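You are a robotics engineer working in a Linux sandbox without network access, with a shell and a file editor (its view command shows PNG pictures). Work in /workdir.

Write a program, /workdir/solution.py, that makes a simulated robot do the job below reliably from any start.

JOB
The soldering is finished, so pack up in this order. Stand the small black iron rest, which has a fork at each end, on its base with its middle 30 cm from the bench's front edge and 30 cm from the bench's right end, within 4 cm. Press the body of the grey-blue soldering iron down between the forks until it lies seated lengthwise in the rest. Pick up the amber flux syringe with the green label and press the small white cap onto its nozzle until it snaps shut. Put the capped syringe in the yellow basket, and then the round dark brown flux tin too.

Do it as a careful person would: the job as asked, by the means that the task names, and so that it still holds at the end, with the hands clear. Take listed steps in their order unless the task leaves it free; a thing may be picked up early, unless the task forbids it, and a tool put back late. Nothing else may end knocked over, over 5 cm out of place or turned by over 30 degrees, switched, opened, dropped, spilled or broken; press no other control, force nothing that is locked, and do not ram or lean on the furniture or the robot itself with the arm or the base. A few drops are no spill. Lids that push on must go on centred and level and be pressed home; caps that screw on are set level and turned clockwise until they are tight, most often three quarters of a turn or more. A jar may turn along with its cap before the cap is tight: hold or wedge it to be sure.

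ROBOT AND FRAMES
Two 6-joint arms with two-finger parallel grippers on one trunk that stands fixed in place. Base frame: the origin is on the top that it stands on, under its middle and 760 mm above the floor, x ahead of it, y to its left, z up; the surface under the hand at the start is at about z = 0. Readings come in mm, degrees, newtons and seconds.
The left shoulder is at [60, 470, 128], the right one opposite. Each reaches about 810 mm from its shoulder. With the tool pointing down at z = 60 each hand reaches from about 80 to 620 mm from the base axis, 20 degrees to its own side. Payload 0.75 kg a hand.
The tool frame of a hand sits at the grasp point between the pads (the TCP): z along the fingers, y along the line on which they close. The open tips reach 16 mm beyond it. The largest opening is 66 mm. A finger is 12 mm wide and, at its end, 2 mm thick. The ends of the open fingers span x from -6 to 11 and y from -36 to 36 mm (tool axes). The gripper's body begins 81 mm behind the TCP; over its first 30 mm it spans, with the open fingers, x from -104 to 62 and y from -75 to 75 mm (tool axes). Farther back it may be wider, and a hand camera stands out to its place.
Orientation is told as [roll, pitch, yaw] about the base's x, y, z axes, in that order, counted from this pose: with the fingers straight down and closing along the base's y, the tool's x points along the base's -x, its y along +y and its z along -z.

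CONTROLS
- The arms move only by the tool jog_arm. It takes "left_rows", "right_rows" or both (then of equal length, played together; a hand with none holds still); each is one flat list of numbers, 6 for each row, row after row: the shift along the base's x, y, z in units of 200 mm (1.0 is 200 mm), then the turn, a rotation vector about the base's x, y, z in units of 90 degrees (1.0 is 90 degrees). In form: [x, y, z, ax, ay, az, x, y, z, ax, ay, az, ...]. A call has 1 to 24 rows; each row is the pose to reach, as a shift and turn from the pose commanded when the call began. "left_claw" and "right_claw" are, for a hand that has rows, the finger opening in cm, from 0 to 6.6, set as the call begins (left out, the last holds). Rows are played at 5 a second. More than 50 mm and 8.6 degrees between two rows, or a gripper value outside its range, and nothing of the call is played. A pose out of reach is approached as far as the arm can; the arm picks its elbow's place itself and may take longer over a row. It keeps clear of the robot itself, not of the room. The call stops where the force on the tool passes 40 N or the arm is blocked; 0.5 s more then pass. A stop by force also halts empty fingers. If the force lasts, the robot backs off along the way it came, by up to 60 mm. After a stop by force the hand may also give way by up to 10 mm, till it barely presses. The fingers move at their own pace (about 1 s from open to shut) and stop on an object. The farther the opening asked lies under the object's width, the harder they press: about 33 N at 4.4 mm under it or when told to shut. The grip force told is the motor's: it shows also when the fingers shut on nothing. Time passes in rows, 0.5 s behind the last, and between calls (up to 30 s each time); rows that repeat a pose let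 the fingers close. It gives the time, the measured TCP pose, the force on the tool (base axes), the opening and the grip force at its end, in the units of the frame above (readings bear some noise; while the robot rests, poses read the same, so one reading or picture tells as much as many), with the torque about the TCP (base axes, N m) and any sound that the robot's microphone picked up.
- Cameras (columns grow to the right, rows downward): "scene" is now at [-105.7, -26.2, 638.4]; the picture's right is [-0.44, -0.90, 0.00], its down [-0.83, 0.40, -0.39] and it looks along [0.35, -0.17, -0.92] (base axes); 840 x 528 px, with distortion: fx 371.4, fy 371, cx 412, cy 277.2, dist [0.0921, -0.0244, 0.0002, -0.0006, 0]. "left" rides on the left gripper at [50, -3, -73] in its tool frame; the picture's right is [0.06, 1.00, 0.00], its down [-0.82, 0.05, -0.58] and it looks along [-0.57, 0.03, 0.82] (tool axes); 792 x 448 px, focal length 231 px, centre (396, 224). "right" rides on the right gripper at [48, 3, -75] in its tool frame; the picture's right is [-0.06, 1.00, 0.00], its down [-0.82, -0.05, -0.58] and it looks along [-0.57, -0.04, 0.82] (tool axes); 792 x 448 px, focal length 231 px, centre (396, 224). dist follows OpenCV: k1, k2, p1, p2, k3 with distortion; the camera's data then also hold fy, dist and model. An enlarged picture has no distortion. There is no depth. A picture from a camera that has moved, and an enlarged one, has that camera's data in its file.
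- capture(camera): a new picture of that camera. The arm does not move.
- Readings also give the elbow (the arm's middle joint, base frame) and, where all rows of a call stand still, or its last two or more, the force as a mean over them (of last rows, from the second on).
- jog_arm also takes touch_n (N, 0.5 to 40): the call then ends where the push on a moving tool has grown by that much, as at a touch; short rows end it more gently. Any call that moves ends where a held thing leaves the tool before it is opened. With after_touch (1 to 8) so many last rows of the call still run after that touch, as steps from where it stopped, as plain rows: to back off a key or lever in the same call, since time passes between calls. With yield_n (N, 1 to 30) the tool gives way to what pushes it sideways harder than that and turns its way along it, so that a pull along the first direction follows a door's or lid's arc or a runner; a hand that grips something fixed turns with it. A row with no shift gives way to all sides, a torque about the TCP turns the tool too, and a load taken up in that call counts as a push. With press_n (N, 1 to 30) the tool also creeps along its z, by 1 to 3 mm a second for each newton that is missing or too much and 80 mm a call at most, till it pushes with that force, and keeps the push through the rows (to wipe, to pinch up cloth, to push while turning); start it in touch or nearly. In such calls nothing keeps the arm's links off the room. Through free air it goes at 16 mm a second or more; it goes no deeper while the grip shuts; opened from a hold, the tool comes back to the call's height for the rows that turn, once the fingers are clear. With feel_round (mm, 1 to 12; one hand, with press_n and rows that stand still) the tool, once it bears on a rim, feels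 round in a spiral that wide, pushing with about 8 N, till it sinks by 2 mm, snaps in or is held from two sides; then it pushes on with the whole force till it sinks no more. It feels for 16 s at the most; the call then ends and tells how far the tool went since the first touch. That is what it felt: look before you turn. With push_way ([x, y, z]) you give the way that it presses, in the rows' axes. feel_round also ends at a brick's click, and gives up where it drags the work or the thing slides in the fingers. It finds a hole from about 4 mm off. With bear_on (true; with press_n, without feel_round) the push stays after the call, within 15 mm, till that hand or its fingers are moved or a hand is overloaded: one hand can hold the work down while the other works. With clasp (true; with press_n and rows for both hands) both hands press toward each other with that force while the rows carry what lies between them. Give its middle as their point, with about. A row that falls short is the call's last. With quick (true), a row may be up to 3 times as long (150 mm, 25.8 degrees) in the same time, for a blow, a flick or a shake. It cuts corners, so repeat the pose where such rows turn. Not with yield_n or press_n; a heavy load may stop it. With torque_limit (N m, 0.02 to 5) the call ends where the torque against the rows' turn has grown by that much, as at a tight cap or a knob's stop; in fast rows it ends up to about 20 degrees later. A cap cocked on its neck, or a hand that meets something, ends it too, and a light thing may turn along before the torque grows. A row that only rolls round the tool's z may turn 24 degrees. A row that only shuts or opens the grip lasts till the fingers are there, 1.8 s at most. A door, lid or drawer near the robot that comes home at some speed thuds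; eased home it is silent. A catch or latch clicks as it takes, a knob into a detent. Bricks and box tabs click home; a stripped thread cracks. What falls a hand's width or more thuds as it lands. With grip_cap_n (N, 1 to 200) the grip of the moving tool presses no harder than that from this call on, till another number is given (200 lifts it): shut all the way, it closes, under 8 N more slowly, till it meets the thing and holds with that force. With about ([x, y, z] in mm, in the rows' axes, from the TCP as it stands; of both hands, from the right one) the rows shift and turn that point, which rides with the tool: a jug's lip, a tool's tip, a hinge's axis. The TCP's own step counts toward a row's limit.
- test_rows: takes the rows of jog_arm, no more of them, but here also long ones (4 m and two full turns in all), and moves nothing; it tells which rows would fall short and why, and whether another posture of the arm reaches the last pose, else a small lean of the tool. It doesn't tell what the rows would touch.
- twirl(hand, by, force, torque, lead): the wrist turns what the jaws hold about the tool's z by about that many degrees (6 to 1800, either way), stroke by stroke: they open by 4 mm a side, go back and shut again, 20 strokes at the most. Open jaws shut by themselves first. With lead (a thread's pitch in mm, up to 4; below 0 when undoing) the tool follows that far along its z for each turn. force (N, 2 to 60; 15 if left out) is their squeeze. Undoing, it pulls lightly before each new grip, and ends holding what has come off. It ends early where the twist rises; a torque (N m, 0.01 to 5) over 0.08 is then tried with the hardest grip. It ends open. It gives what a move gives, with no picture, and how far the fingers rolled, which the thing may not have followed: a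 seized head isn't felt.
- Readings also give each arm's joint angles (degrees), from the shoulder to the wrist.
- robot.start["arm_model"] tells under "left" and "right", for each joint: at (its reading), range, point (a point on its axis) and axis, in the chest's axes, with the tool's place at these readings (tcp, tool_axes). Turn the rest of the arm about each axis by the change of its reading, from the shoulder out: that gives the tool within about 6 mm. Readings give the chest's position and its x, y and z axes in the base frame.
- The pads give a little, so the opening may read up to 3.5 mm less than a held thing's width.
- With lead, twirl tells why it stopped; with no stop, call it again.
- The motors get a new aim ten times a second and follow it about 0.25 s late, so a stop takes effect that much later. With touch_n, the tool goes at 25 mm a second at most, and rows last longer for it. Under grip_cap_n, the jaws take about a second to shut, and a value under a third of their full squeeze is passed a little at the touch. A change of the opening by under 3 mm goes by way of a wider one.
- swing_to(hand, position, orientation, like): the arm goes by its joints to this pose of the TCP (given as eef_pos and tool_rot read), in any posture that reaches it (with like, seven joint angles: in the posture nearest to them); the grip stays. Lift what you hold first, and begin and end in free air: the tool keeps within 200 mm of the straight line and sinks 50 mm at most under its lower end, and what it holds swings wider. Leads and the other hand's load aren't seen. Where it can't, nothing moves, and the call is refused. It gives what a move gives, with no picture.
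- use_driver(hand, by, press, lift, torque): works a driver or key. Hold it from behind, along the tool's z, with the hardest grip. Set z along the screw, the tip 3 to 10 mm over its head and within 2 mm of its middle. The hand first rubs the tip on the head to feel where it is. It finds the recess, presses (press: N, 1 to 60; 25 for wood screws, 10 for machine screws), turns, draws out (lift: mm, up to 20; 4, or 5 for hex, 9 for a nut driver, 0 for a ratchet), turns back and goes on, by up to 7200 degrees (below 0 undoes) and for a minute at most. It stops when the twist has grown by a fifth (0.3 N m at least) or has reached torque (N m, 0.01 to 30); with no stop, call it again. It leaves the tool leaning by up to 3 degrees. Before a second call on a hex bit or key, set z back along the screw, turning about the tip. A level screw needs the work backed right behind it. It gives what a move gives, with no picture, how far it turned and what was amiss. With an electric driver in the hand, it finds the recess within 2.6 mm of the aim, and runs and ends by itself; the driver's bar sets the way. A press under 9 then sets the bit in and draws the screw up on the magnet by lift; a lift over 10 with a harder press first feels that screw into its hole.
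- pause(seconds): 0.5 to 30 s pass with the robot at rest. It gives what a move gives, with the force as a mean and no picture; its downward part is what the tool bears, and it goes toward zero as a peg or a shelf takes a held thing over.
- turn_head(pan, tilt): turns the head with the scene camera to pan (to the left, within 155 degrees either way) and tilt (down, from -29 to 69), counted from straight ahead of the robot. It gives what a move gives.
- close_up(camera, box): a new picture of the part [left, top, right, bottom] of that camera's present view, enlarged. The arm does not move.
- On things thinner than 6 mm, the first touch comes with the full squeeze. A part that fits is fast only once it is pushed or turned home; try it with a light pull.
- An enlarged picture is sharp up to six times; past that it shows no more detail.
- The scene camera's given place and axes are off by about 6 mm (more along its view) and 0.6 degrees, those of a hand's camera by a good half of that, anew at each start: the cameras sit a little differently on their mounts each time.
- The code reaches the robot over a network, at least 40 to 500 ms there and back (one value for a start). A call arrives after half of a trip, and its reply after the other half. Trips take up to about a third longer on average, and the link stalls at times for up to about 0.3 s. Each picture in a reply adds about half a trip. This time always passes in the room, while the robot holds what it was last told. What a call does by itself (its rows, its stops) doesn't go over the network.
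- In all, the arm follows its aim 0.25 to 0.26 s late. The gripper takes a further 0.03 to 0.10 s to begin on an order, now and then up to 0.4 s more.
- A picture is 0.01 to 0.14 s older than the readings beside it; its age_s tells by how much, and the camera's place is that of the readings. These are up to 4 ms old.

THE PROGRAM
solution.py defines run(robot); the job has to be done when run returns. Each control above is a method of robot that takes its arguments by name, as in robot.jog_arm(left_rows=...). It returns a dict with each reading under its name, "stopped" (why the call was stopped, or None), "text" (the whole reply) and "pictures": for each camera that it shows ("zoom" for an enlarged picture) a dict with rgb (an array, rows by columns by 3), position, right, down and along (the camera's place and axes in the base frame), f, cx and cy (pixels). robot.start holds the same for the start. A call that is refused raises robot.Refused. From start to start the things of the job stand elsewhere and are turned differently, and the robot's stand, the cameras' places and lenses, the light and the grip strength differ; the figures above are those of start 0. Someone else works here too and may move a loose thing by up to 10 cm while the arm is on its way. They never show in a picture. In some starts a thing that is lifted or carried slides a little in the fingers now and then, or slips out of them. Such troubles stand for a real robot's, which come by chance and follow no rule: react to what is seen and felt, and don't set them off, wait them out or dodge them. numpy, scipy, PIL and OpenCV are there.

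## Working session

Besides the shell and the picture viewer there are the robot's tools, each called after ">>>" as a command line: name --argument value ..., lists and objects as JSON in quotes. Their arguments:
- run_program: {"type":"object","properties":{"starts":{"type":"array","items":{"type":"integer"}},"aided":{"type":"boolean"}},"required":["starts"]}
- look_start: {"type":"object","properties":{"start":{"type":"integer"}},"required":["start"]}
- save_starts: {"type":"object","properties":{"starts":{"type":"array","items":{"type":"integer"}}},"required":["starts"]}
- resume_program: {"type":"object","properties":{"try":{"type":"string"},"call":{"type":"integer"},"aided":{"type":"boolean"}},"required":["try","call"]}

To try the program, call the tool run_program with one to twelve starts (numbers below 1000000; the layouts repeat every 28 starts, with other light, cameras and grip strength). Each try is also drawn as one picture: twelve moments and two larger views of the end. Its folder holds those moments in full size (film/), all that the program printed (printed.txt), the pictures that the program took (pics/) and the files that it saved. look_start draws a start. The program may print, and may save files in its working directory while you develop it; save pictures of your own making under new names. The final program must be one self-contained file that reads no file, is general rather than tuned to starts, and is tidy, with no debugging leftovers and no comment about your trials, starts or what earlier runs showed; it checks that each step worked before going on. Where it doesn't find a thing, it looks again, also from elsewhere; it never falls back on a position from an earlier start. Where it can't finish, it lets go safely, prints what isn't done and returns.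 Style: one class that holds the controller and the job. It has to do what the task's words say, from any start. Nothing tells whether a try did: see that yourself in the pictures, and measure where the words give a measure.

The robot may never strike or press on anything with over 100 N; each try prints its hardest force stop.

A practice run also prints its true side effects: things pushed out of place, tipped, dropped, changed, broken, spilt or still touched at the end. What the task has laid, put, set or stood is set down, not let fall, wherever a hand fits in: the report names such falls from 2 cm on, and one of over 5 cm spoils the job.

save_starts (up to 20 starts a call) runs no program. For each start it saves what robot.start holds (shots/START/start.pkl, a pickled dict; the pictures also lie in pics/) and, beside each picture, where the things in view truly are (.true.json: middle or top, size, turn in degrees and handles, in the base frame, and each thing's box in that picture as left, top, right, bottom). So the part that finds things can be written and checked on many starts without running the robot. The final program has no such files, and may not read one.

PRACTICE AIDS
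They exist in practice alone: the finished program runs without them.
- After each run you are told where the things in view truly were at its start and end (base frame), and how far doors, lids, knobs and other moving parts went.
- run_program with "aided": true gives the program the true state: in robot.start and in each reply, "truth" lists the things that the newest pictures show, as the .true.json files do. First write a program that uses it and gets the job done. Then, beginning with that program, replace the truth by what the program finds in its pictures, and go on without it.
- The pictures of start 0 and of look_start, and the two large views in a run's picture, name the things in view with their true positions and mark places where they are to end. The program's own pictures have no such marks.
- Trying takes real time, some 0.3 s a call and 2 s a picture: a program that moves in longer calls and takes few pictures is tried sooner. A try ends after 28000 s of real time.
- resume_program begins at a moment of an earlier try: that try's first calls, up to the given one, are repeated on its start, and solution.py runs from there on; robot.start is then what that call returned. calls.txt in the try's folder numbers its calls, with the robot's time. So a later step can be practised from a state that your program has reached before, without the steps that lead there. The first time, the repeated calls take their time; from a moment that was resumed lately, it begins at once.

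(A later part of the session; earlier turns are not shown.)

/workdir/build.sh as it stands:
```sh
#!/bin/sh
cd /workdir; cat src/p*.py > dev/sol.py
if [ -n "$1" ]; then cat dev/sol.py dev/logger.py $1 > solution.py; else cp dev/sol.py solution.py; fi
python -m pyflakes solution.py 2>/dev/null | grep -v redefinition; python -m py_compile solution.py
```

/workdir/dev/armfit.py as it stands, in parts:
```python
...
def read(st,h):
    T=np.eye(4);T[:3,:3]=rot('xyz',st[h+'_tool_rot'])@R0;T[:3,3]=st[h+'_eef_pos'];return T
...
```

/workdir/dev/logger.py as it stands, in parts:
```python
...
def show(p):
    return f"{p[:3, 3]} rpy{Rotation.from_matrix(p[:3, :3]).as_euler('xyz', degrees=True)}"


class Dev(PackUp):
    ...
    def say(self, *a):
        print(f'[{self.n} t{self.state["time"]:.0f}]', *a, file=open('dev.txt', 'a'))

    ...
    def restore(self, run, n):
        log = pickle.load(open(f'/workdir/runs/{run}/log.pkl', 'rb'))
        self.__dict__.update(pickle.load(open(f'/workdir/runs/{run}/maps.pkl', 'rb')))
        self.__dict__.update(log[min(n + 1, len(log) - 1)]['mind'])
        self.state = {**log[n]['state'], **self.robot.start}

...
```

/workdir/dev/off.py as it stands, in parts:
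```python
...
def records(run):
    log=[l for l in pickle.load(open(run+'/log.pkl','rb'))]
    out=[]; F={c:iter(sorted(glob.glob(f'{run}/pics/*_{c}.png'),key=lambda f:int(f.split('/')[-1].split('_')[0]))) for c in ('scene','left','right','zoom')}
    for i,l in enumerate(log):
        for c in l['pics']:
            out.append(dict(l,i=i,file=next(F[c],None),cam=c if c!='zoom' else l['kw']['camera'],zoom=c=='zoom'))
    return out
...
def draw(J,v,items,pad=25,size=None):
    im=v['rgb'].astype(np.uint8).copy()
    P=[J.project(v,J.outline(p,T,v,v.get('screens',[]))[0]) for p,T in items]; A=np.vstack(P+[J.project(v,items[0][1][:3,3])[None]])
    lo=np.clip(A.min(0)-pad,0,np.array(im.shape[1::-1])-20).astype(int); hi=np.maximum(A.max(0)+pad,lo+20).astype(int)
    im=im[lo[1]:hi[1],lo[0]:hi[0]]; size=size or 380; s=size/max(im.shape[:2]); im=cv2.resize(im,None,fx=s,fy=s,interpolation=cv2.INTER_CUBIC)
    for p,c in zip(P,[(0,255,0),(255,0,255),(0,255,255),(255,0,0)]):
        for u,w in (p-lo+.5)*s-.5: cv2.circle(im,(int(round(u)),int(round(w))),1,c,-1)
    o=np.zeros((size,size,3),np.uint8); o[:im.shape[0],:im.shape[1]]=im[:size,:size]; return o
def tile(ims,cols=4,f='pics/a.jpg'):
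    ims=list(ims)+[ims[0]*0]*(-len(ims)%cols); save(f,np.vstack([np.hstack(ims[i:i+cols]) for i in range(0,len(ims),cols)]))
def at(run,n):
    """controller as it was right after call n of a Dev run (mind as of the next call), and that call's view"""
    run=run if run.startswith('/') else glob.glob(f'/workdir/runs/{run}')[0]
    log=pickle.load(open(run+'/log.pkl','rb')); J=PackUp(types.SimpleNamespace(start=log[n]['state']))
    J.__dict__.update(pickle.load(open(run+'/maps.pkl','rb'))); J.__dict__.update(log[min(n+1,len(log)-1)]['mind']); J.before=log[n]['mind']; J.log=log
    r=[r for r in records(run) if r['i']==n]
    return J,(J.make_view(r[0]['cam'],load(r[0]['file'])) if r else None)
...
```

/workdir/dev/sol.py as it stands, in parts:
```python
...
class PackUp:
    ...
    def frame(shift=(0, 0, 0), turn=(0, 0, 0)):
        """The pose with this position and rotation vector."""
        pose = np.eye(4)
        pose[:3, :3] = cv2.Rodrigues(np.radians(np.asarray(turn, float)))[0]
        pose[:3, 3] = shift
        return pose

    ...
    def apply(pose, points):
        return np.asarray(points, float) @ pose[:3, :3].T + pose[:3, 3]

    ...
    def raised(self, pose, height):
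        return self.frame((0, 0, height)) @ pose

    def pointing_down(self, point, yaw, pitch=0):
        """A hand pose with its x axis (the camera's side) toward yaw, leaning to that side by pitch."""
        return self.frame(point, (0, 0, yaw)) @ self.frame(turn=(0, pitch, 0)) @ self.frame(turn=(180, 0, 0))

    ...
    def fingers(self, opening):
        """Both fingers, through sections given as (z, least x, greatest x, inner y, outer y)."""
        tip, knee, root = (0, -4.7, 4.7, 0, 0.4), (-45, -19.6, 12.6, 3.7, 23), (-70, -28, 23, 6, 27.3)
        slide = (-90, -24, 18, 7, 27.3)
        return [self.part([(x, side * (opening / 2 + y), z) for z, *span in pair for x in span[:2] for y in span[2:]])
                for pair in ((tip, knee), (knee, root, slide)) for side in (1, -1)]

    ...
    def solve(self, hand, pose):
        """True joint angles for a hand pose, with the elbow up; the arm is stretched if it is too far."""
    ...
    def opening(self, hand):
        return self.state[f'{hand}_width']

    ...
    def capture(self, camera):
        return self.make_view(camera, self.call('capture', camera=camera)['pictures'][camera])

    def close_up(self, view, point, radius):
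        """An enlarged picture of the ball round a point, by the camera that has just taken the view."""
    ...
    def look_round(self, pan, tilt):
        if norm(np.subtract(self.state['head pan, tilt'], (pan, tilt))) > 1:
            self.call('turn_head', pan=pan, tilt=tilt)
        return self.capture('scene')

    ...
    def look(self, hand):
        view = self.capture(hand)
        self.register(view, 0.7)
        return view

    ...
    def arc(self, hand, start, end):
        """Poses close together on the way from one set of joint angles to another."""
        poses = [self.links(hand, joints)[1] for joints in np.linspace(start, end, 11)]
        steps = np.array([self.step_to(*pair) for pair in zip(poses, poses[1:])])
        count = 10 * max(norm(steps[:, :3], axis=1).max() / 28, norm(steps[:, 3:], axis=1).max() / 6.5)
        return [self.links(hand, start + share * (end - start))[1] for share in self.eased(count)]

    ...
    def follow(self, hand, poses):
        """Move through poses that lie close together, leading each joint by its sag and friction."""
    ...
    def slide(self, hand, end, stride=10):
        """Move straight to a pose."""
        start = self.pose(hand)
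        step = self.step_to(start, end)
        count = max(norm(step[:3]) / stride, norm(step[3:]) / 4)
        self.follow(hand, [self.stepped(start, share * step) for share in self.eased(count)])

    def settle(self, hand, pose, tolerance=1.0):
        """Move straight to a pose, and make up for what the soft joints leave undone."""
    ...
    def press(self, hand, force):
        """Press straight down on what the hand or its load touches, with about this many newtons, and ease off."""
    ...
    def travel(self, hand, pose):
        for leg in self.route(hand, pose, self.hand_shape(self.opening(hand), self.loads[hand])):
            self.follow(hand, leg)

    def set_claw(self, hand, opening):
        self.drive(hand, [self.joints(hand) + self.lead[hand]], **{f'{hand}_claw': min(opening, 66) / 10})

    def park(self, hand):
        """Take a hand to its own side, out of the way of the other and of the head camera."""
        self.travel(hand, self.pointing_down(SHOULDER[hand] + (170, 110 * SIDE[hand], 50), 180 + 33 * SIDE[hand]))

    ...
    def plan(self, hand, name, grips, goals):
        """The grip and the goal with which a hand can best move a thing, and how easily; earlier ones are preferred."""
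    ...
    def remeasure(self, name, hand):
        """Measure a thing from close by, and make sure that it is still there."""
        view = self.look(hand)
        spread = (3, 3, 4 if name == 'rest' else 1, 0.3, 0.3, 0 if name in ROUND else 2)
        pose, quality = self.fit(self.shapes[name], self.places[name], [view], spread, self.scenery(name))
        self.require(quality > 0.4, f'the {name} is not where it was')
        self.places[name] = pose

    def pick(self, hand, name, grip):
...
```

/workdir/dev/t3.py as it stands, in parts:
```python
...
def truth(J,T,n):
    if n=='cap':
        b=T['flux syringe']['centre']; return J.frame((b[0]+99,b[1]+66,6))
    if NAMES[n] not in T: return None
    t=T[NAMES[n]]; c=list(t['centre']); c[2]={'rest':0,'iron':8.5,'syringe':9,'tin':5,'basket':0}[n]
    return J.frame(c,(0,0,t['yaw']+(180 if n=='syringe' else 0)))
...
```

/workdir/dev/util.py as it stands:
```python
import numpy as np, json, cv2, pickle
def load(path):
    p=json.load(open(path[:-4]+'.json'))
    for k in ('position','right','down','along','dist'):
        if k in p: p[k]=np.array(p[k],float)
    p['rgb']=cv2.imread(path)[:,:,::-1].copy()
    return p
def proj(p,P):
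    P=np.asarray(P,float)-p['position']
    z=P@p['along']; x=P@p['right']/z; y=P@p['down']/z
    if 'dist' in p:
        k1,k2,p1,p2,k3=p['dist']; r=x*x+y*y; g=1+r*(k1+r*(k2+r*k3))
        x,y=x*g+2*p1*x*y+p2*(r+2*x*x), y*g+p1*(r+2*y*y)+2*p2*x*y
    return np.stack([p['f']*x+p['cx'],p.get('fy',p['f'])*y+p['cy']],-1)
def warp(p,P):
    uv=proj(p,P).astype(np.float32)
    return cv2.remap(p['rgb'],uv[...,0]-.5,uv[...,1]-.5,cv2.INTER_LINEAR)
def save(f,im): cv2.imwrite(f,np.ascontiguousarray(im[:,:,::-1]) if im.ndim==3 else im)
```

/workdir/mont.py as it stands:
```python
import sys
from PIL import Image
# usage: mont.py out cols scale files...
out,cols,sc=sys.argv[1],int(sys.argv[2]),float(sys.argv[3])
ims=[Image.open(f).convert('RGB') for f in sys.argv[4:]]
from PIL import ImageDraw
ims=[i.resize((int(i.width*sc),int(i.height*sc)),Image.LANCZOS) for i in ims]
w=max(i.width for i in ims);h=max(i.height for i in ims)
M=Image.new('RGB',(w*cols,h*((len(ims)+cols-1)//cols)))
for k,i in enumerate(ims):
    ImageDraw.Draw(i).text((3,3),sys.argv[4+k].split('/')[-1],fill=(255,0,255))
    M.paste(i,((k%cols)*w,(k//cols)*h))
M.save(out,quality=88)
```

>>> resume_program --try "013_start0" --call 128 --aided true

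```text
start 0: the program ran to its end; ended at 262 s after 8 calls; force stops 0; side effects: flux syringe is still touched; flux syringe/cap is still touched; picture: runs/014_start0/film.png
truly, at the start (base frame, mm): soldering iron rest middle [365.0, -118.0, 14.0], turned 167.0 degrees; cordless soldering iron middle [32.0, -224.0, 9.0], turned 97.0 degrees; iron rest top [359.0, -117.0, 18.0], turned 167.0 degrees; flux syringe middle [121.0, -166.0, 9.0], turned -81.0 degrees; yellow basket middle [275.0, 120.0, 47.0], turned -90.0 degrees; burnt flux tin middle [115.0, 11.0, 5.0], turned -12.0 degrees; yellow tester screwdriver middle [408.0, 471.0, 9.0], turned 40.0 degrees; green precision screwdriver middle [475.0, 421.0, 10.0], turned -6.0 degrees; power bank button middle [364.0, -395.0, 19.0], slid to -0.0 (shut 0.0, open 2.0); charging board middle [280.0, -370.0, 3.0], turned -90.0 degrees; yellow precision screwdriver middle [471.0, 465.0, 10.0], turned -156.0 degrees; black SIM tray middle [461.0, 480.0, 3.0], turned 118.0 degrees; thin grey flex strip middle [470.0, 400.0, 3.0], turned -16.0 degrees; blue rear housing middle [426.0, 590.0, 10.0], turned 48.0 degrees; silver SIM tray middle [512.0, 437.0, 3.0], turned -134.0 degrees; volume key middle [517.0, 508.0, 3.0], turned 86.0 degrees
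truly, at the end (base frame, mm): soldering iron rest middle [236.0, -219.0, 14.0], turned 0.0 degrees; repair bench top [294.0, 117.0, 0.0], turned -90.0 degrees; cordless soldering iron middle [247.0, -220.0, 27.0], turned 1.0 degrees; iron rest top [242.0, -219.0, 18.0], turned 0.0 degrees; flux syringe middle [50.0, 77.0, 43.0], turned -31.0 degrees; yellow basket middle [275.0, 120.0, 47.0], turned -90.0 degrees; burnt flux tin middle [115.0, 11.0, 5.0], turned -12.0 degrees; syringe cap middle [50.0, 78.0, 92.0], turned 29.0 degrees; black wallet middle [246.0, 67.0, 104.0], turned -84.0 degrees; amber tape roll middle [253.0, 68.0, 30.0], turned -88.0 degrees; blue pry tool middle [255.0, 144.0, 9.0], turned -90.0 degrees; dark rubber block middle [276.0, 116.0, 101.0], turned -87.0 degrees; glue carton middle [280.0, 68.0, 49.0], turned -86.0 degrees; swab carton middle [282.0, 110.0, 49.0], turned -93.0 degrees; long tweezers middle [294.0, 196.0, 98.0], turned -92.0 degrees; red opened phone middle [260.0, 300.0, 4.0], turned 0.0 degrees
truly, parts that move: power bank button slides from 0 (shut) to 2 (open) mm: -0 at the start, -0 to -0 on the way, -0 at the end; charger power button slides from 0 (shut) to 2 (open) mm: -0 at the start, -0 to -0 on the way, -0 at the end; soldering iron power button slides from 0 (shut) to 2 (open) mm: -0 at the start, -0 to -0 on the way, -0 at the end; hot plate dial turns from -50 (shut) to 50 (open) degrees: -50 at the start, -50 to -50 on the way, -50 at the end; charger lid turns from 0 (shut) to 105 (open) degrees: -0 at the start, -0 to -0 on the way, -0 at the end; hot plate power button slides from 0 (shut) to 2 (open) mm: -0 at the start, -0 to -0 on the way, -0 at the end
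```

```bash
cd /workdir && cat runs/014_start0/dev.txt; ls runs/014_start0/pics; python mont.py pics/a.jpg 3 0.8 runs/014_start0/pics/*zoom.png
```

```text
[2 t254] [51.7 69.3 87.4] rpy[179.5  -0.1 -14.8] [-1.6, 10.5, 0.4] [-0.3, 0.4, 0.2] {'name': 'syringe cap', 'centre': [51.0, 71.0, 92.0], 'size': [13.0, 13.0, 12.0], 'yaw': 19.0, 'tilt': 1, 'foot_top_z': [86.0, 98.0]} {'name': 'flux syringe', 'centre': [50.0, 74.0, 43.0], 'size': [18.0, 24.0, 86.0], 'yaw': -32.0, 'tilt': 1, 'foot_top_z': [0.0, 86.0]}
[3 t258] jog_arm TEXT ['the right tool went since the first touch: [-1.4, 2.0, 0.8]', 'heard: snap', 'stopped in row 6 (right hand): it sank and bears again, or is held from two sides; the commanded pose is now the measured one'] stopped in row 6 (right hand): it sank and bears again, or is held from two sides; the commanded pose is now the measured one
[5 t258] [50.1 72.6 87.5] rpy[-178.2    0.5  -14.9] [0.3, -3.6, -0.9] [-2.6, -1.1, 1.6] {'name': 'syringe cap', 'centre': [50.0, 74.0, 92.0], 'size': [13.0, 13.0, 12.0], 'yaw': 20.0, 'tilt': 1, 'foot_top_z': [86.0, 98.0]} {'name': 'flux syringe', 'centre': [50.0, 74.0, 43.0], 'size': [18.0, 24.0, 86.0], 'yaw': -32.0, 'tilt': 0, 'foot_top_z': [0.0, 86.0]}
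[8 t262] [50.5 75.9 84.1] rpy[-175.8    1.2  -15.2] [-2.1, 5.5, 29.6] [-2.1, 5.2, 2.3] {'name': 'syringe cap', 'centre': [50.0, 78.0, 92.0], 'size': [13.0, 13.0, 12.0], 'yaw': 29.0, 'tilt': 1, 'foot_top_z': [86.0, 98.0]} {'name': 'flux syringe', 'centre': [50.0, 77.0, 43.0], 'size': [18.0, 24.0, 86.0], 'yaw': -31.0, 'tilt': 1, 'foot_top_z': [0.0, 86.0]}
[8 t262] cpu 0.663095316
158_left.json
158_left.png
159_zoom.json
159_zoom.png
161_left.json
161_left.png
162_zoom.json
162_zoom.png
164_left.json
164_left.png
165_zoom.json
165_zoom.png
```

View /workdir/pics/a.jpg

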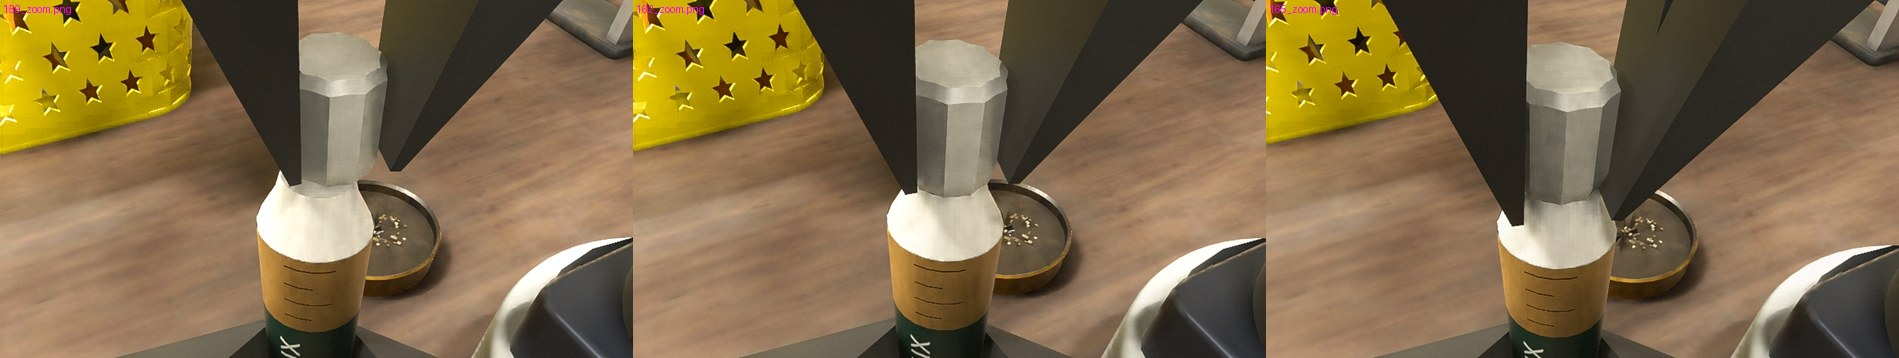

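```bash
cd /workdir
python - <<'E'
import pickle
log=pickle.load(open('runs/014_start0/log.pkl','rb'))
print({k:v for k,v in log[3]['state'].items() if k not in log[2]['state']}, list(log[3]['state']))
E
cat > dev/e3.py <<'E'


def main(J):
    J.restore('013_start0', 26)
    J.look_round(-35, 69)
    J.travel('right', J.pointing_down((180, -250, 200), -90))
    J.set_claw('right', 56)
    for roll in (0, 45, 90, 135, 180, -90):
        pose = J.frame((170, -30, 260), (0, 0, 75)) @ J.frame(turn=(0, 115, 0)) @ J.frame(turn=(0, 0, min(roll, 165)))
        J.say(J.solve('right', pose))
        J.follow('right', J.arc('right', J.solve('right', J.pose('right')), J.solve('right', pose)))
        J.close_up(J.capture('scene'), J.apply(J.pose('right'), (0, 0, -70)), 95)
E
./build.sh dev/e3.py; sed -n '20,30p' runs/013_start0/calls.txt; grep -n "register right" runs/013_start0/dev.txt | head -2
cd dev; python -c "
from off import *
J,_=at('013_start0',26)
for p in (115,125,135):
  print(J.solve('right',J.frame((170, -30, 260), (0, 0, 75)) @ J.frame(turn=(0, p, 0))), J.solve('right',J.frame((150, -80, 200), (0, 0, 75)) @ J.frame(turn=(0, p, 0))))"
```

```text
{'the right tool went since the first touch': [-1.4, 2.0, 0.8], 'heard': 'snap', 'stopped in row 6 (right hand)': 'it sank and bears again, or is held from two sides; the commanded pose is now the measured one'} ['stopped', 'text', 'time', 'left_eef_pos', 'left_tool_rot', 'left_wrist_force', 'left_torque', 'left_width', 'left_grasp_force', 'left_joint angles', 'left_elbow', 'right_eef_pos', 'right_tool_rot', 'right_wrist_force', 'right_torque', 'right_width', 'right_grasp_force', 'right_joint angles', 'right_elbow', 'chest position', 'chest axes', 'head pan, tilt', 'taken', '3.16 times; it has an f, cx and cy of its own', '5.99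 times; it has an f, cx and cy of its own', '6.06 times; it has an f, cx and cy of its own', '3.62 times; it has an f, cx and cy of its own', '5.98 times; it has an f, cx and cy of its own', 'left_mean force', 'right_mean force', "left joints allow a turn about the tool's z of", "right joints allow a turn about the tool's z of", '3.34 times; it has an f, cx and cy of its own', '2.45 times; it has an f, cx and cy of its own', '3.01 times; it has an f, cx and cy of its own', '2.44 times; it has an f, cx and cy of its own', 'the right tool went since the first touch', 'heard', 'stopped in row 6 (right hand)']
20 22.7 s close_up
21 23.1 s capture
22 23.6 s close_up
23 29.2 s jog_arm
24 29.5 s capture
25 33.9 s jog_arm
26 38.5 s jog_arm
27 38.7 s capture
28 40.6 s jog_arm
29 45.7 s jog_arm
30 46.0 s capture
21:[27 t38]   register right True [-4.6 -2.   3.6  1.1  2.5 -0.6]
24:[30 t46]   register right True [-2.4  3.1 -6.8 -0.7  0.1  0.2]
[ 76.69 -17.2  122.24  -8.79  10.09   9.37] [  78.91  -23.35  139.61 -108.71    3.74  110.41]
[ 76.57 -14.81 113.71  -2.93  26.14   3.53] [ 78.58 -22.19 131.96 -10.98  15.55  12.64]
[ 76.45 -10.74 104.25  -1.54  41.51   2.18] [ 78.22 -19.02 123.61  -4.49  30.53   6.14]
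```

```bash
cd /workdir && sed -i "s/'013_start0', 26/'013_start0', 27/; s/(0, 115, 0)/(0, 125, 0)/" dev/e3.py && ./build.sh dev/e3.py
```

```text
(no output)
```

>>> resume_program --try "013_start0" --call 27

```text
start 0: the program ran to its end; ended at 77 s after 24 calls; force stops 0; side effects: none; picture: runs/015_start0/film.png
truly, at the start (base frame, mm): soldering iron rest middle [365.0, -118.0, 14.0], turned 167.0 degrees; cordless soldering iron middle [32.0, -224.0, 9.0], turned 97.0 degrees; iron rest top [359.0, -117.0, 18.0], turned 167.0 degrees; flux syringe middle [121.0, -166.0, 9.0], turned -81.0 degrees; yellow basket middle [275.0, 120.0, 47.0], turned -90.0 degrees; burnt flux tin middle [115.0, 11.0, 5.0], turned -12.0 degrees; yellow tester screwdriver middle [408.0, 471.0, 9.0], turned 40.0 degrees; green precision screwdriver middle [475.0, 421.0, 10.0], turned -6.0 degrees; power bank button middle [364.0, -395.0, 19.0], slid to -0.0 (shut 0.0, open 2.0); charging board middle [280.0, -370.0, 3.0], turned -90.0 degrees; yellow precision screwdriver middle [471.0, 465.0, 10.0], turned -156.0 degrees; black SIM tray middle [461.0, 480.0, 3.0], turned 118.0 degrees; thin grey flex strip middle [470.0, 400.0, 3.0], turned -16.0 degrees; blue rear housing middle [426.0, 590.0, 10.0], turned 48.0 degrees; silver SIM tray middle [512.0, 437.0, 3.0], turned -134.0 degrees; volume key middle [517.0, 508.0, 3.0], turned 86.0 degrees
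truly, at the end (base frame, mm): soldering iron rest middle [365.0, -118.0, 14.0], turned 167.0 degrees; cordless soldering iron middle [32.0, -224.0, 9.0], turned 97.0 degrees; iron rest top [359.0, -117.0, 18.0], turned 167.0 degrees; flux syringe middle [121.0, -166.0, 9.0], turned -81.0 degrees; yellow basket middle [275.0, 120.0, 47.0], turned -90.0 degrees; burnt flux tin middle [115.0, 11.0, 5.0], turned -12.0 degrees; red opened phone middle [260.0, 300.0, 4.0], turned 0.0 degrees; long tweezers middle [294.0, 196.0, 98.0], turned -92.0 degrees; black wallet middle [246.0, 67.0, 104.0], turned -84.0 degrees; dark rubber block middle [276.0, 116.0, 101.0], turned -87.0 degrees; yellow tester screwdriver middle [408.0, 471.0, 9.0], turned 40.0 degrees; glue carton middle [280.0, 68.0, 49.0], turned -86.0 degrees; amber tape roll middle [253.0, 68.0, 30.0], turned -88.0 degrees; syringe cap middle [220.0, -100.0, 6.0], turned -90.0 degrees; swab carton middle [282.0, 110.0, 49.0], turned -93.0 degrees; green precision screwdriver middle [475.0, 421.0, 10.0], turned -6.0 degrees
truly, parts that move: power bank button slides from 0 (shut) to 2 (open) mm: -0 at the start, -0 to -0 on the way, -0 at the end; charger power button slides from 0 (shut) to 2 (open) mm: -0 at the start, -0 to -0 on the way, -0 at the end; soldering iron power button slides from 0 (shut) to 2 (open) mm: -0 at the start, -0 to -0 on the way, -0 at the end
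```

```bash
cd /workdir && cat runs/015_start0/dev.txt | cut -c1-200; python - <<'E'
s=open('dev/off.py').read()
s=s.replace("    for i,l in enumerate(log):\n        for c in l['pics']:","    for i,l in enumerate(log):\n        if i==0 and not glob.glob(run+'/pics/000_*'): continue\n        for c in l['pics']:")
open('dev/off.py','w').write(s)
E
ls runs/015_start0/pics/*.png | tr '\n' ' '
cat > dev/t10.py <<'E'
from off import *
ims=[]
for r in records('/workdir/runs/015_start0'):
    if not r['zoom']: continue
    J,v=at('015_start0',r['i'])
    H=J.pose('right')
    ims.append(draw(J,v,[(J.fingers(J.opening('right')),H),(J.shapes['wrist'],H)],pad=10,size=640))
tile(ims,3)
E
python dev/t10.py
```

```text
[3 t43] travel right [ 180. -250.  200.] rpy[180.   0. -90.] q [ 62. -20. 113.   0.  87. -28.] left [ 1.4 -0.3 -1.4 -0.8 -0.2 -0. ]
[4 t45] claw right 56 -> 56.0 0.0 at [ 179.1 -249.7  201.5]
[4 t45] [ 76.6 -14.8 113.7  -2.9  26.1   3.5]
[7 t49] [ 76.1 -14.9 113.9  -2.   26.   47.5]
[10 t53] [ 75.9 -15.1 114.5  -1.7  25.6  92.1]
[13 t56] [ 76.1 -15.3 115.   -2.1  25.3 137.6]
[16 t60] [ 76.4 -15.4 115.2  -2.7  25.1 168.3]
[19 t64] [ 77.3 -15.1 114.5  -4.3  25.7 -84.8]
[24 t77] cpu 0.633170441
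runs/015_start0/pics/033_right.png runs/015_start0/pics/035_scene.png runs/015_start0/pics/040_scene.png runs/015_start0/pics/041_zoom.png runs/015_start0/pics/043_scene.png runs/015_start0/pics/044_zoom.png runs/015_start0/pics/046_scene.png runs/015_start0/pics/047_zoom.png runs/015_start0/pics/049_scene.png runs/015_start0/pics/050_zoom.png runs/015_start0/pics/052_scene.png runs/015_start0/pics/053_zoom.png runs/015_start0/pics/059_scene.png runs/015_start0/pics/060_zoom.png 
```

View /workdir/pics/a.jpg

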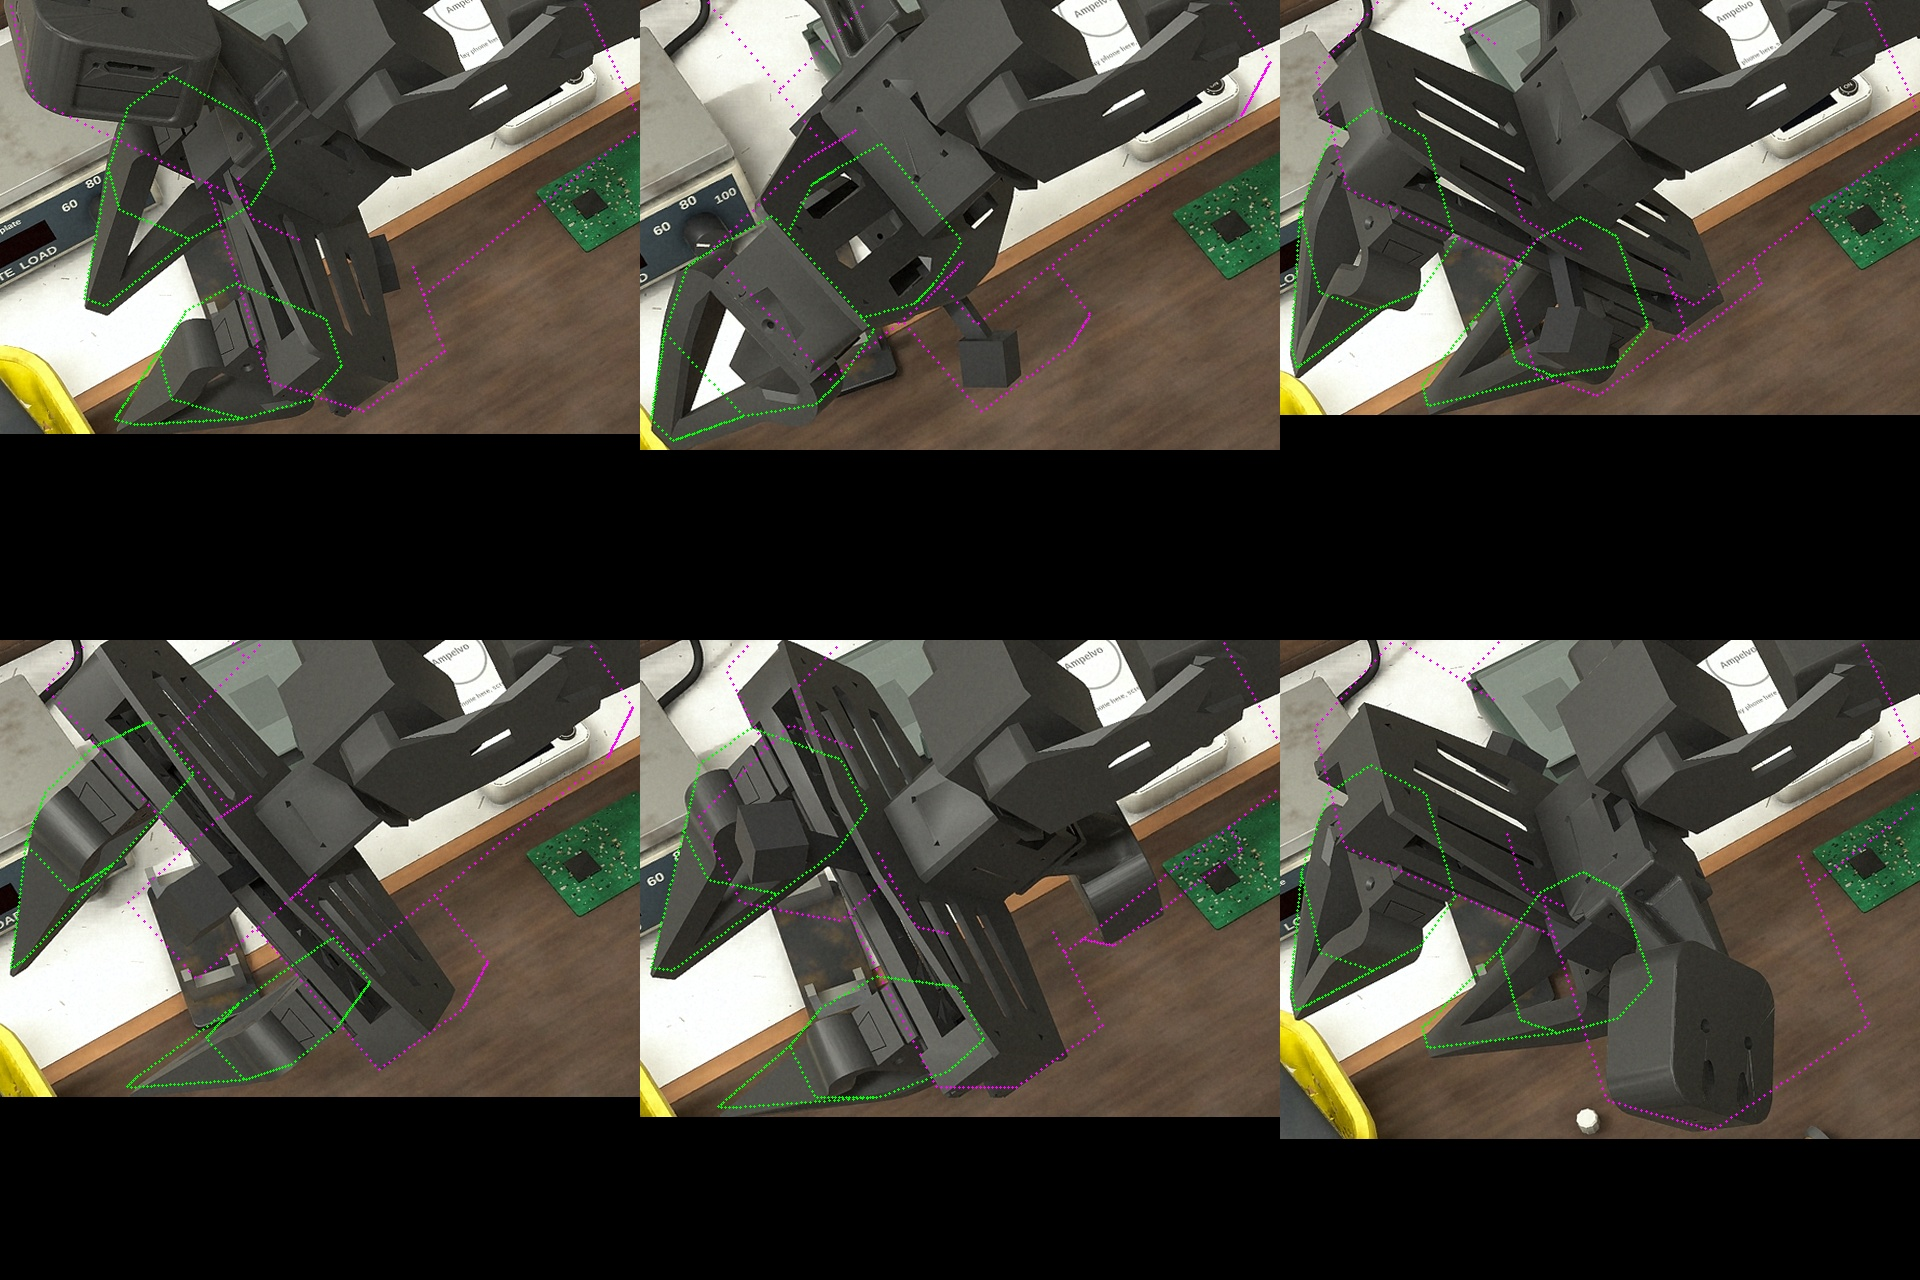

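```bash
cd /workdir && P=runs/013_start0/pics; python mont.py pics/a.jpg 2 1.0 $P/012_zoom.png $P/020_zoom.png $P/010_scene.png $P/146_left.png; python -c "
import json
for t in json.load(open('shots/0/pics/000_scene.true.json')): print(t['name'],t.get('centre',t.get('top')),t.get('size'),t.get('yaw'))"
```

```text
Traceback (most recent call last):
  File "<string>", line 3, in <module>
    for t in json.load(open('shots/0/pics/000_scene.true.json')): print(t['name'],t.get('centre',t.get('top')),t.get('size'),t.get('yaw'))
                                                                        ~^^^^^^^^
TypeError: string indices must be integers, not 'str'
```

View /workdir/pics/a.jpg

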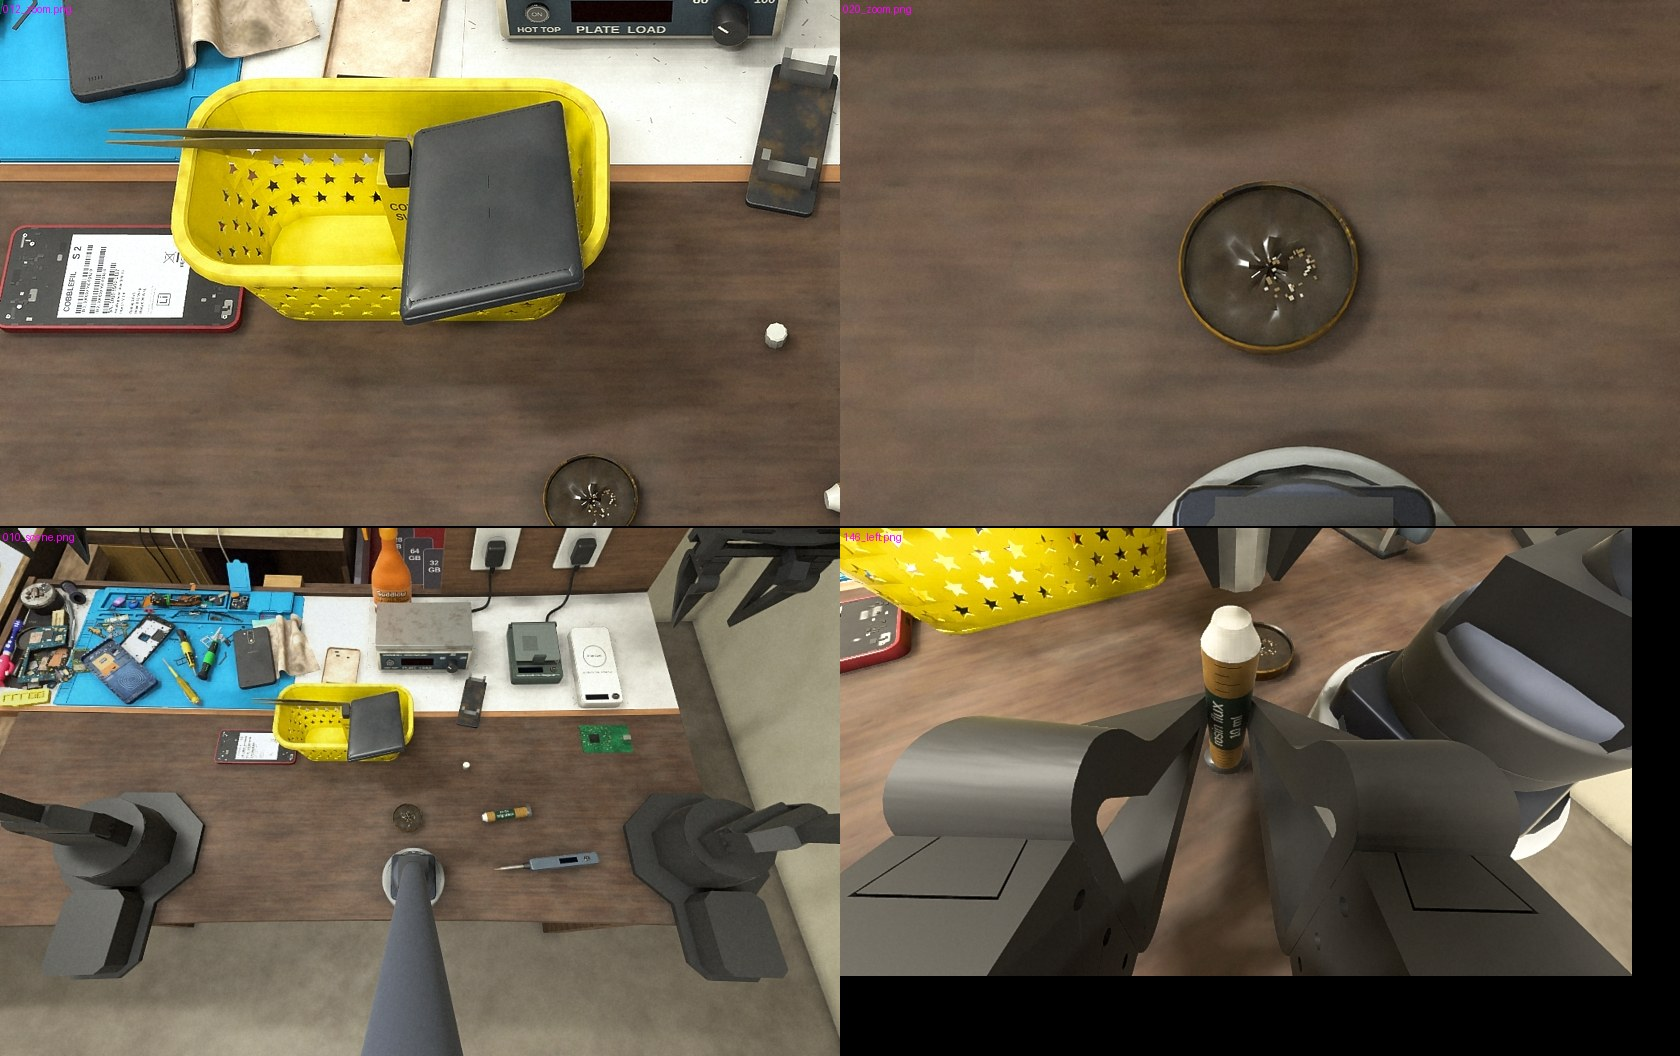

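```bash
cd /workdir && cat > dev/e3.py <<'E'


def main(J):
    J.restore('013_start0', 27)
    J.park('right')
    T = J.places['tin'][:3, 3] * (1, 1, 0)
    J.set_claw('left', 0)
    for d in ((0, 19, 0), (0, 45, 0)):
        J.travel('left', J.pointing_down(T + d + (0, 0, 40), 180))
        J.remeasure('tin', 'left'); T = J.places['tin'][:3, 3] * (1, 1, 0)
        J.settle('left', J.pointing_down(T + d + (0, 0, 16), 180))
        J.look('left')
        J.slide('left', J.pointing_down(T + d + (0, 0, 4 if d[1] < 30 else -3), 180), 3)
        J.press('left', 4)
        v = J.look('left'); J.close_up(v, T + d, 25)
        J.say('touch', show(J.pose('left')), J.state['left_wrist_force'])
        J.slide('left', J.raised(J.pose('left'), 35))
    for yaw in range(0, 360, 30):
        for pitch in (45, -45):
            g = inv(J.places['tin']) @ J.pointing_down(T + (0, 0, 4), yaw, pitch)
            J.say(yaw, pitch, J.solve('left', J.places['tin'] @ g), J.plan('left', 'tin', [g], [J.places['tin']])[0])
    grips = [inv(J.places['tin']) @ J.pointing_down(T + (0, 0, 5), yaw, pitch) @ J.frame((0, 0, 2)) for yaw in range(0, 360, 15) for pitch in (40, -40)]
    ease, grip, _ = J.plan('left', 'tin', grips, [J.places['tin']])
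    J.pick('left', 'tin', grip)
    B = J.places['basket'][:3, 3]
    J.travel('left', J.pointing_down(B + (-14, 59, 150), 180))
    J.look('left')
    for z in (120, 80, 53):
        J.settle('left', J.pointing_down(B + (-14, 59, z), 180), 1.5)
        J.capture('left')
    J.close_up(J.capture('scene'), B + (0, 60, 90), 90)
    J.say(J.truth['burnt flux tin'])
    J.set_claw('left', 57)
    J.capture('left')
    J.slide('left', J.raised(J.pose('left'), 100))
    J.capture('left')
    J.say(J.truth['burnt flux tin'])
E
./build.sh dev/e3.py
```

```text
(no output)
```

>>> resume_program --try "013_start0" --call 27 --aided true

```text
start 0: the program ran to its end; ended at 52 s after 5 calls; force stops 0; side effects: none; picture: runs/016_start0/film.png
truly, at the start (base frame, mm): soldering iron rest middle [365.0, -118.0, 14.0], turned 167.0 degrees; cordless soldering iron middle [32.0, -224.0, 9.0], turned 97.0 degrees; iron rest top [359.0, -117.0, 18.0], turned 167.0 degrees; flux syringe middle [121.0, -166.0, 9.0], turned -81.0 degrees; yellow basket middle [275.0, 120.0, 47.0], turned -90.0 degrees; burnt flux tin middle [115.0, 11.0, 5.0], turned -12.0 degrees; yellow tester screwdriver middle [408.0, 471.0, 9.0], turned 40.0 degrees; green precision screwdriver middle [475.0, 421.0, 10.0], turned -6.0 degrees; power bank button middle [364.0, -395.0, 19.0], slid to -0.0 (shut 0.0, open 2.0); charging board middle [280.0, -370.0, 3.0], turned -90.0 degrees; yellow precision screwdriver middle [471.0, 465.0, 10.0], turned -156.0 degrees; black SIM tray middle [461.0, 480.0, 3.0], turned 118.0 degrees; thin grey flex strip middle [470.0, 400.0, 3.0], turned -16.0 degrees; blue rear housing middle [426.0, 590.0, 10.0], turned 48.0 degrees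; silver SIM tray middle [512.0, 437.0, 3.0], turned -134.0 degrees; volume key middle [517.0, 508.0, 3.0], turned 86.0 degrees
truly, at the end (base frame, mm): soldering iron rest middle [365.0, -118.0, 14.0], turned 167.0 degrees; cordless soldering iron middle [32.0, -224.0, 9.0], turned 97.0 degrees; iron rest top [359.0, -117.0, 18.0], turned 167.0 degrees; flux syringe middle [121.0, -166.0, 9.0], turned -81.0 degrees; yellow basket middle [275.0, 120.0, 47.0], turned -89.0 degrees; burnt flux tin middle [102.0, -4.0, 5.0], turned -1.0 degrees; black wallet middle [144.0, 78.0, 9.0], turned -38.0 degrees; glue carton middle [281.0, 68.0, 49.0], turned -85.0 degrees; syringe cap middle [220.0, -100.0, 6.0], turned -90.0 degrees; swab carton middle [283.0, 110.0, 49.0], turned -92.0 degrees; dark rubber block middle [277.0, 115.0, 101.0], turned -86.0 degrees; charging board middle [280.0, -370.0, 3.0], turned -90.0 degrees; power bank button middle [364.0, -395.0, 19.0], slid to -0.0 (shut 0.0, open 2.0); long tweezers middle [294.0, 196.0, 98.0], turned -91.0 degrees; charger power button middle [427.0, -282.0, 25.0], slid to -0.0 (shut 0.0, open 2.0); soldering iron power button middle [41.0, -291.0, 18.0], slid to -0.0 (shut 0.0, open 2.0)
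truly, parts that move: power bank button slides from 0 (shut) to 2 (open) mm: -0 at the start, -0 to -0 on the way, -0 at the end; soldering iron power button slides from 0 (shut) to 2 (open) mm: -0 at the start, -0 to -0 on the way, -0 at the end; charger power button slides from 0 (shut) to 2 (open) mm: -0 at the start, -0 to -0 on the way, -0 at the end
RuntimeError: the tin is not where it was
```

```bash
cd /workdir && cat runs/016_start0/dev.txt | cut -c1-200; tail -6 runs/016_start0/calls.txt; ls runs/016_start0/film
```

```text
[1 t42] travel right [ 230.  -360.   178.2] rpy[-180.    0. -147.] q [ 33. -29. 124.   0.  85.  -0.] left [ 1.1  1.  -1.   0.2  0.5 -0.7]
[2 t44] claw left 0 -> 0.0 24.4 at [227.5 360.9 177.7]
[4 t52] travel left [116.4  28.5  40. ] rpy[180.   0. 180.] q [82. 23. 91. -0. 66. 82.] left [ 1.3  0.1 -0.8 -0.   0.2 -0.1]
[5 t52]   register left True [ 3.5 -1.   2.4  0.   0.2  0.1]
[5 t52]   fit tin ['left'] [112.5   8.2   5.1] rpy[ 0. -0. -0.] q0.26 moved [-3.9 -1.3  0.1  0.  -0.   0. ] true [102.0, -4.0, 5.0] -1.0 0
[5 t52] Traceback (most recent call last):
  File "solution.py", line 878, in run
    main(J)
    ~~~~^^^
  File "solution.py", line 892, in main
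    J.remeasure('tin', 'left'); T = J.places['tin'][:3, 3] * (1, 1, 0)
    ~~~~~~~~~~~^^^^^^^^^^^^^^^
  File "solution.py", line 764, in remeasure
    self.require(quality > 0.4, f'the {name} is not where it was')
    ~~~~~~~~~~~~^^^^^^^^^^^^^^^^^^^^^^^^^^^^^^^^^^^^^^^^^^^^^^^^^^
  File "solution.py", line 737, in require
    raise RuntimeError(trouble)
RuntimeError: the tin is not where it was

[5 t52] cpu 1.038033911
27 38.7 s capture
28 42.4 s jog_arm
29 44.5 s jog_arm
30 50.0 s jog_arm
31 52.0 s jog_arm
32 52.2 s capture
00_38s.png
01_38s.png
02_45s.png
03_45s.png
04_45s.png
05_45s.png
06_50s.png
07_50s.png
08_50s.png
09_50s.png
10_52s.png
11_52s.png
```

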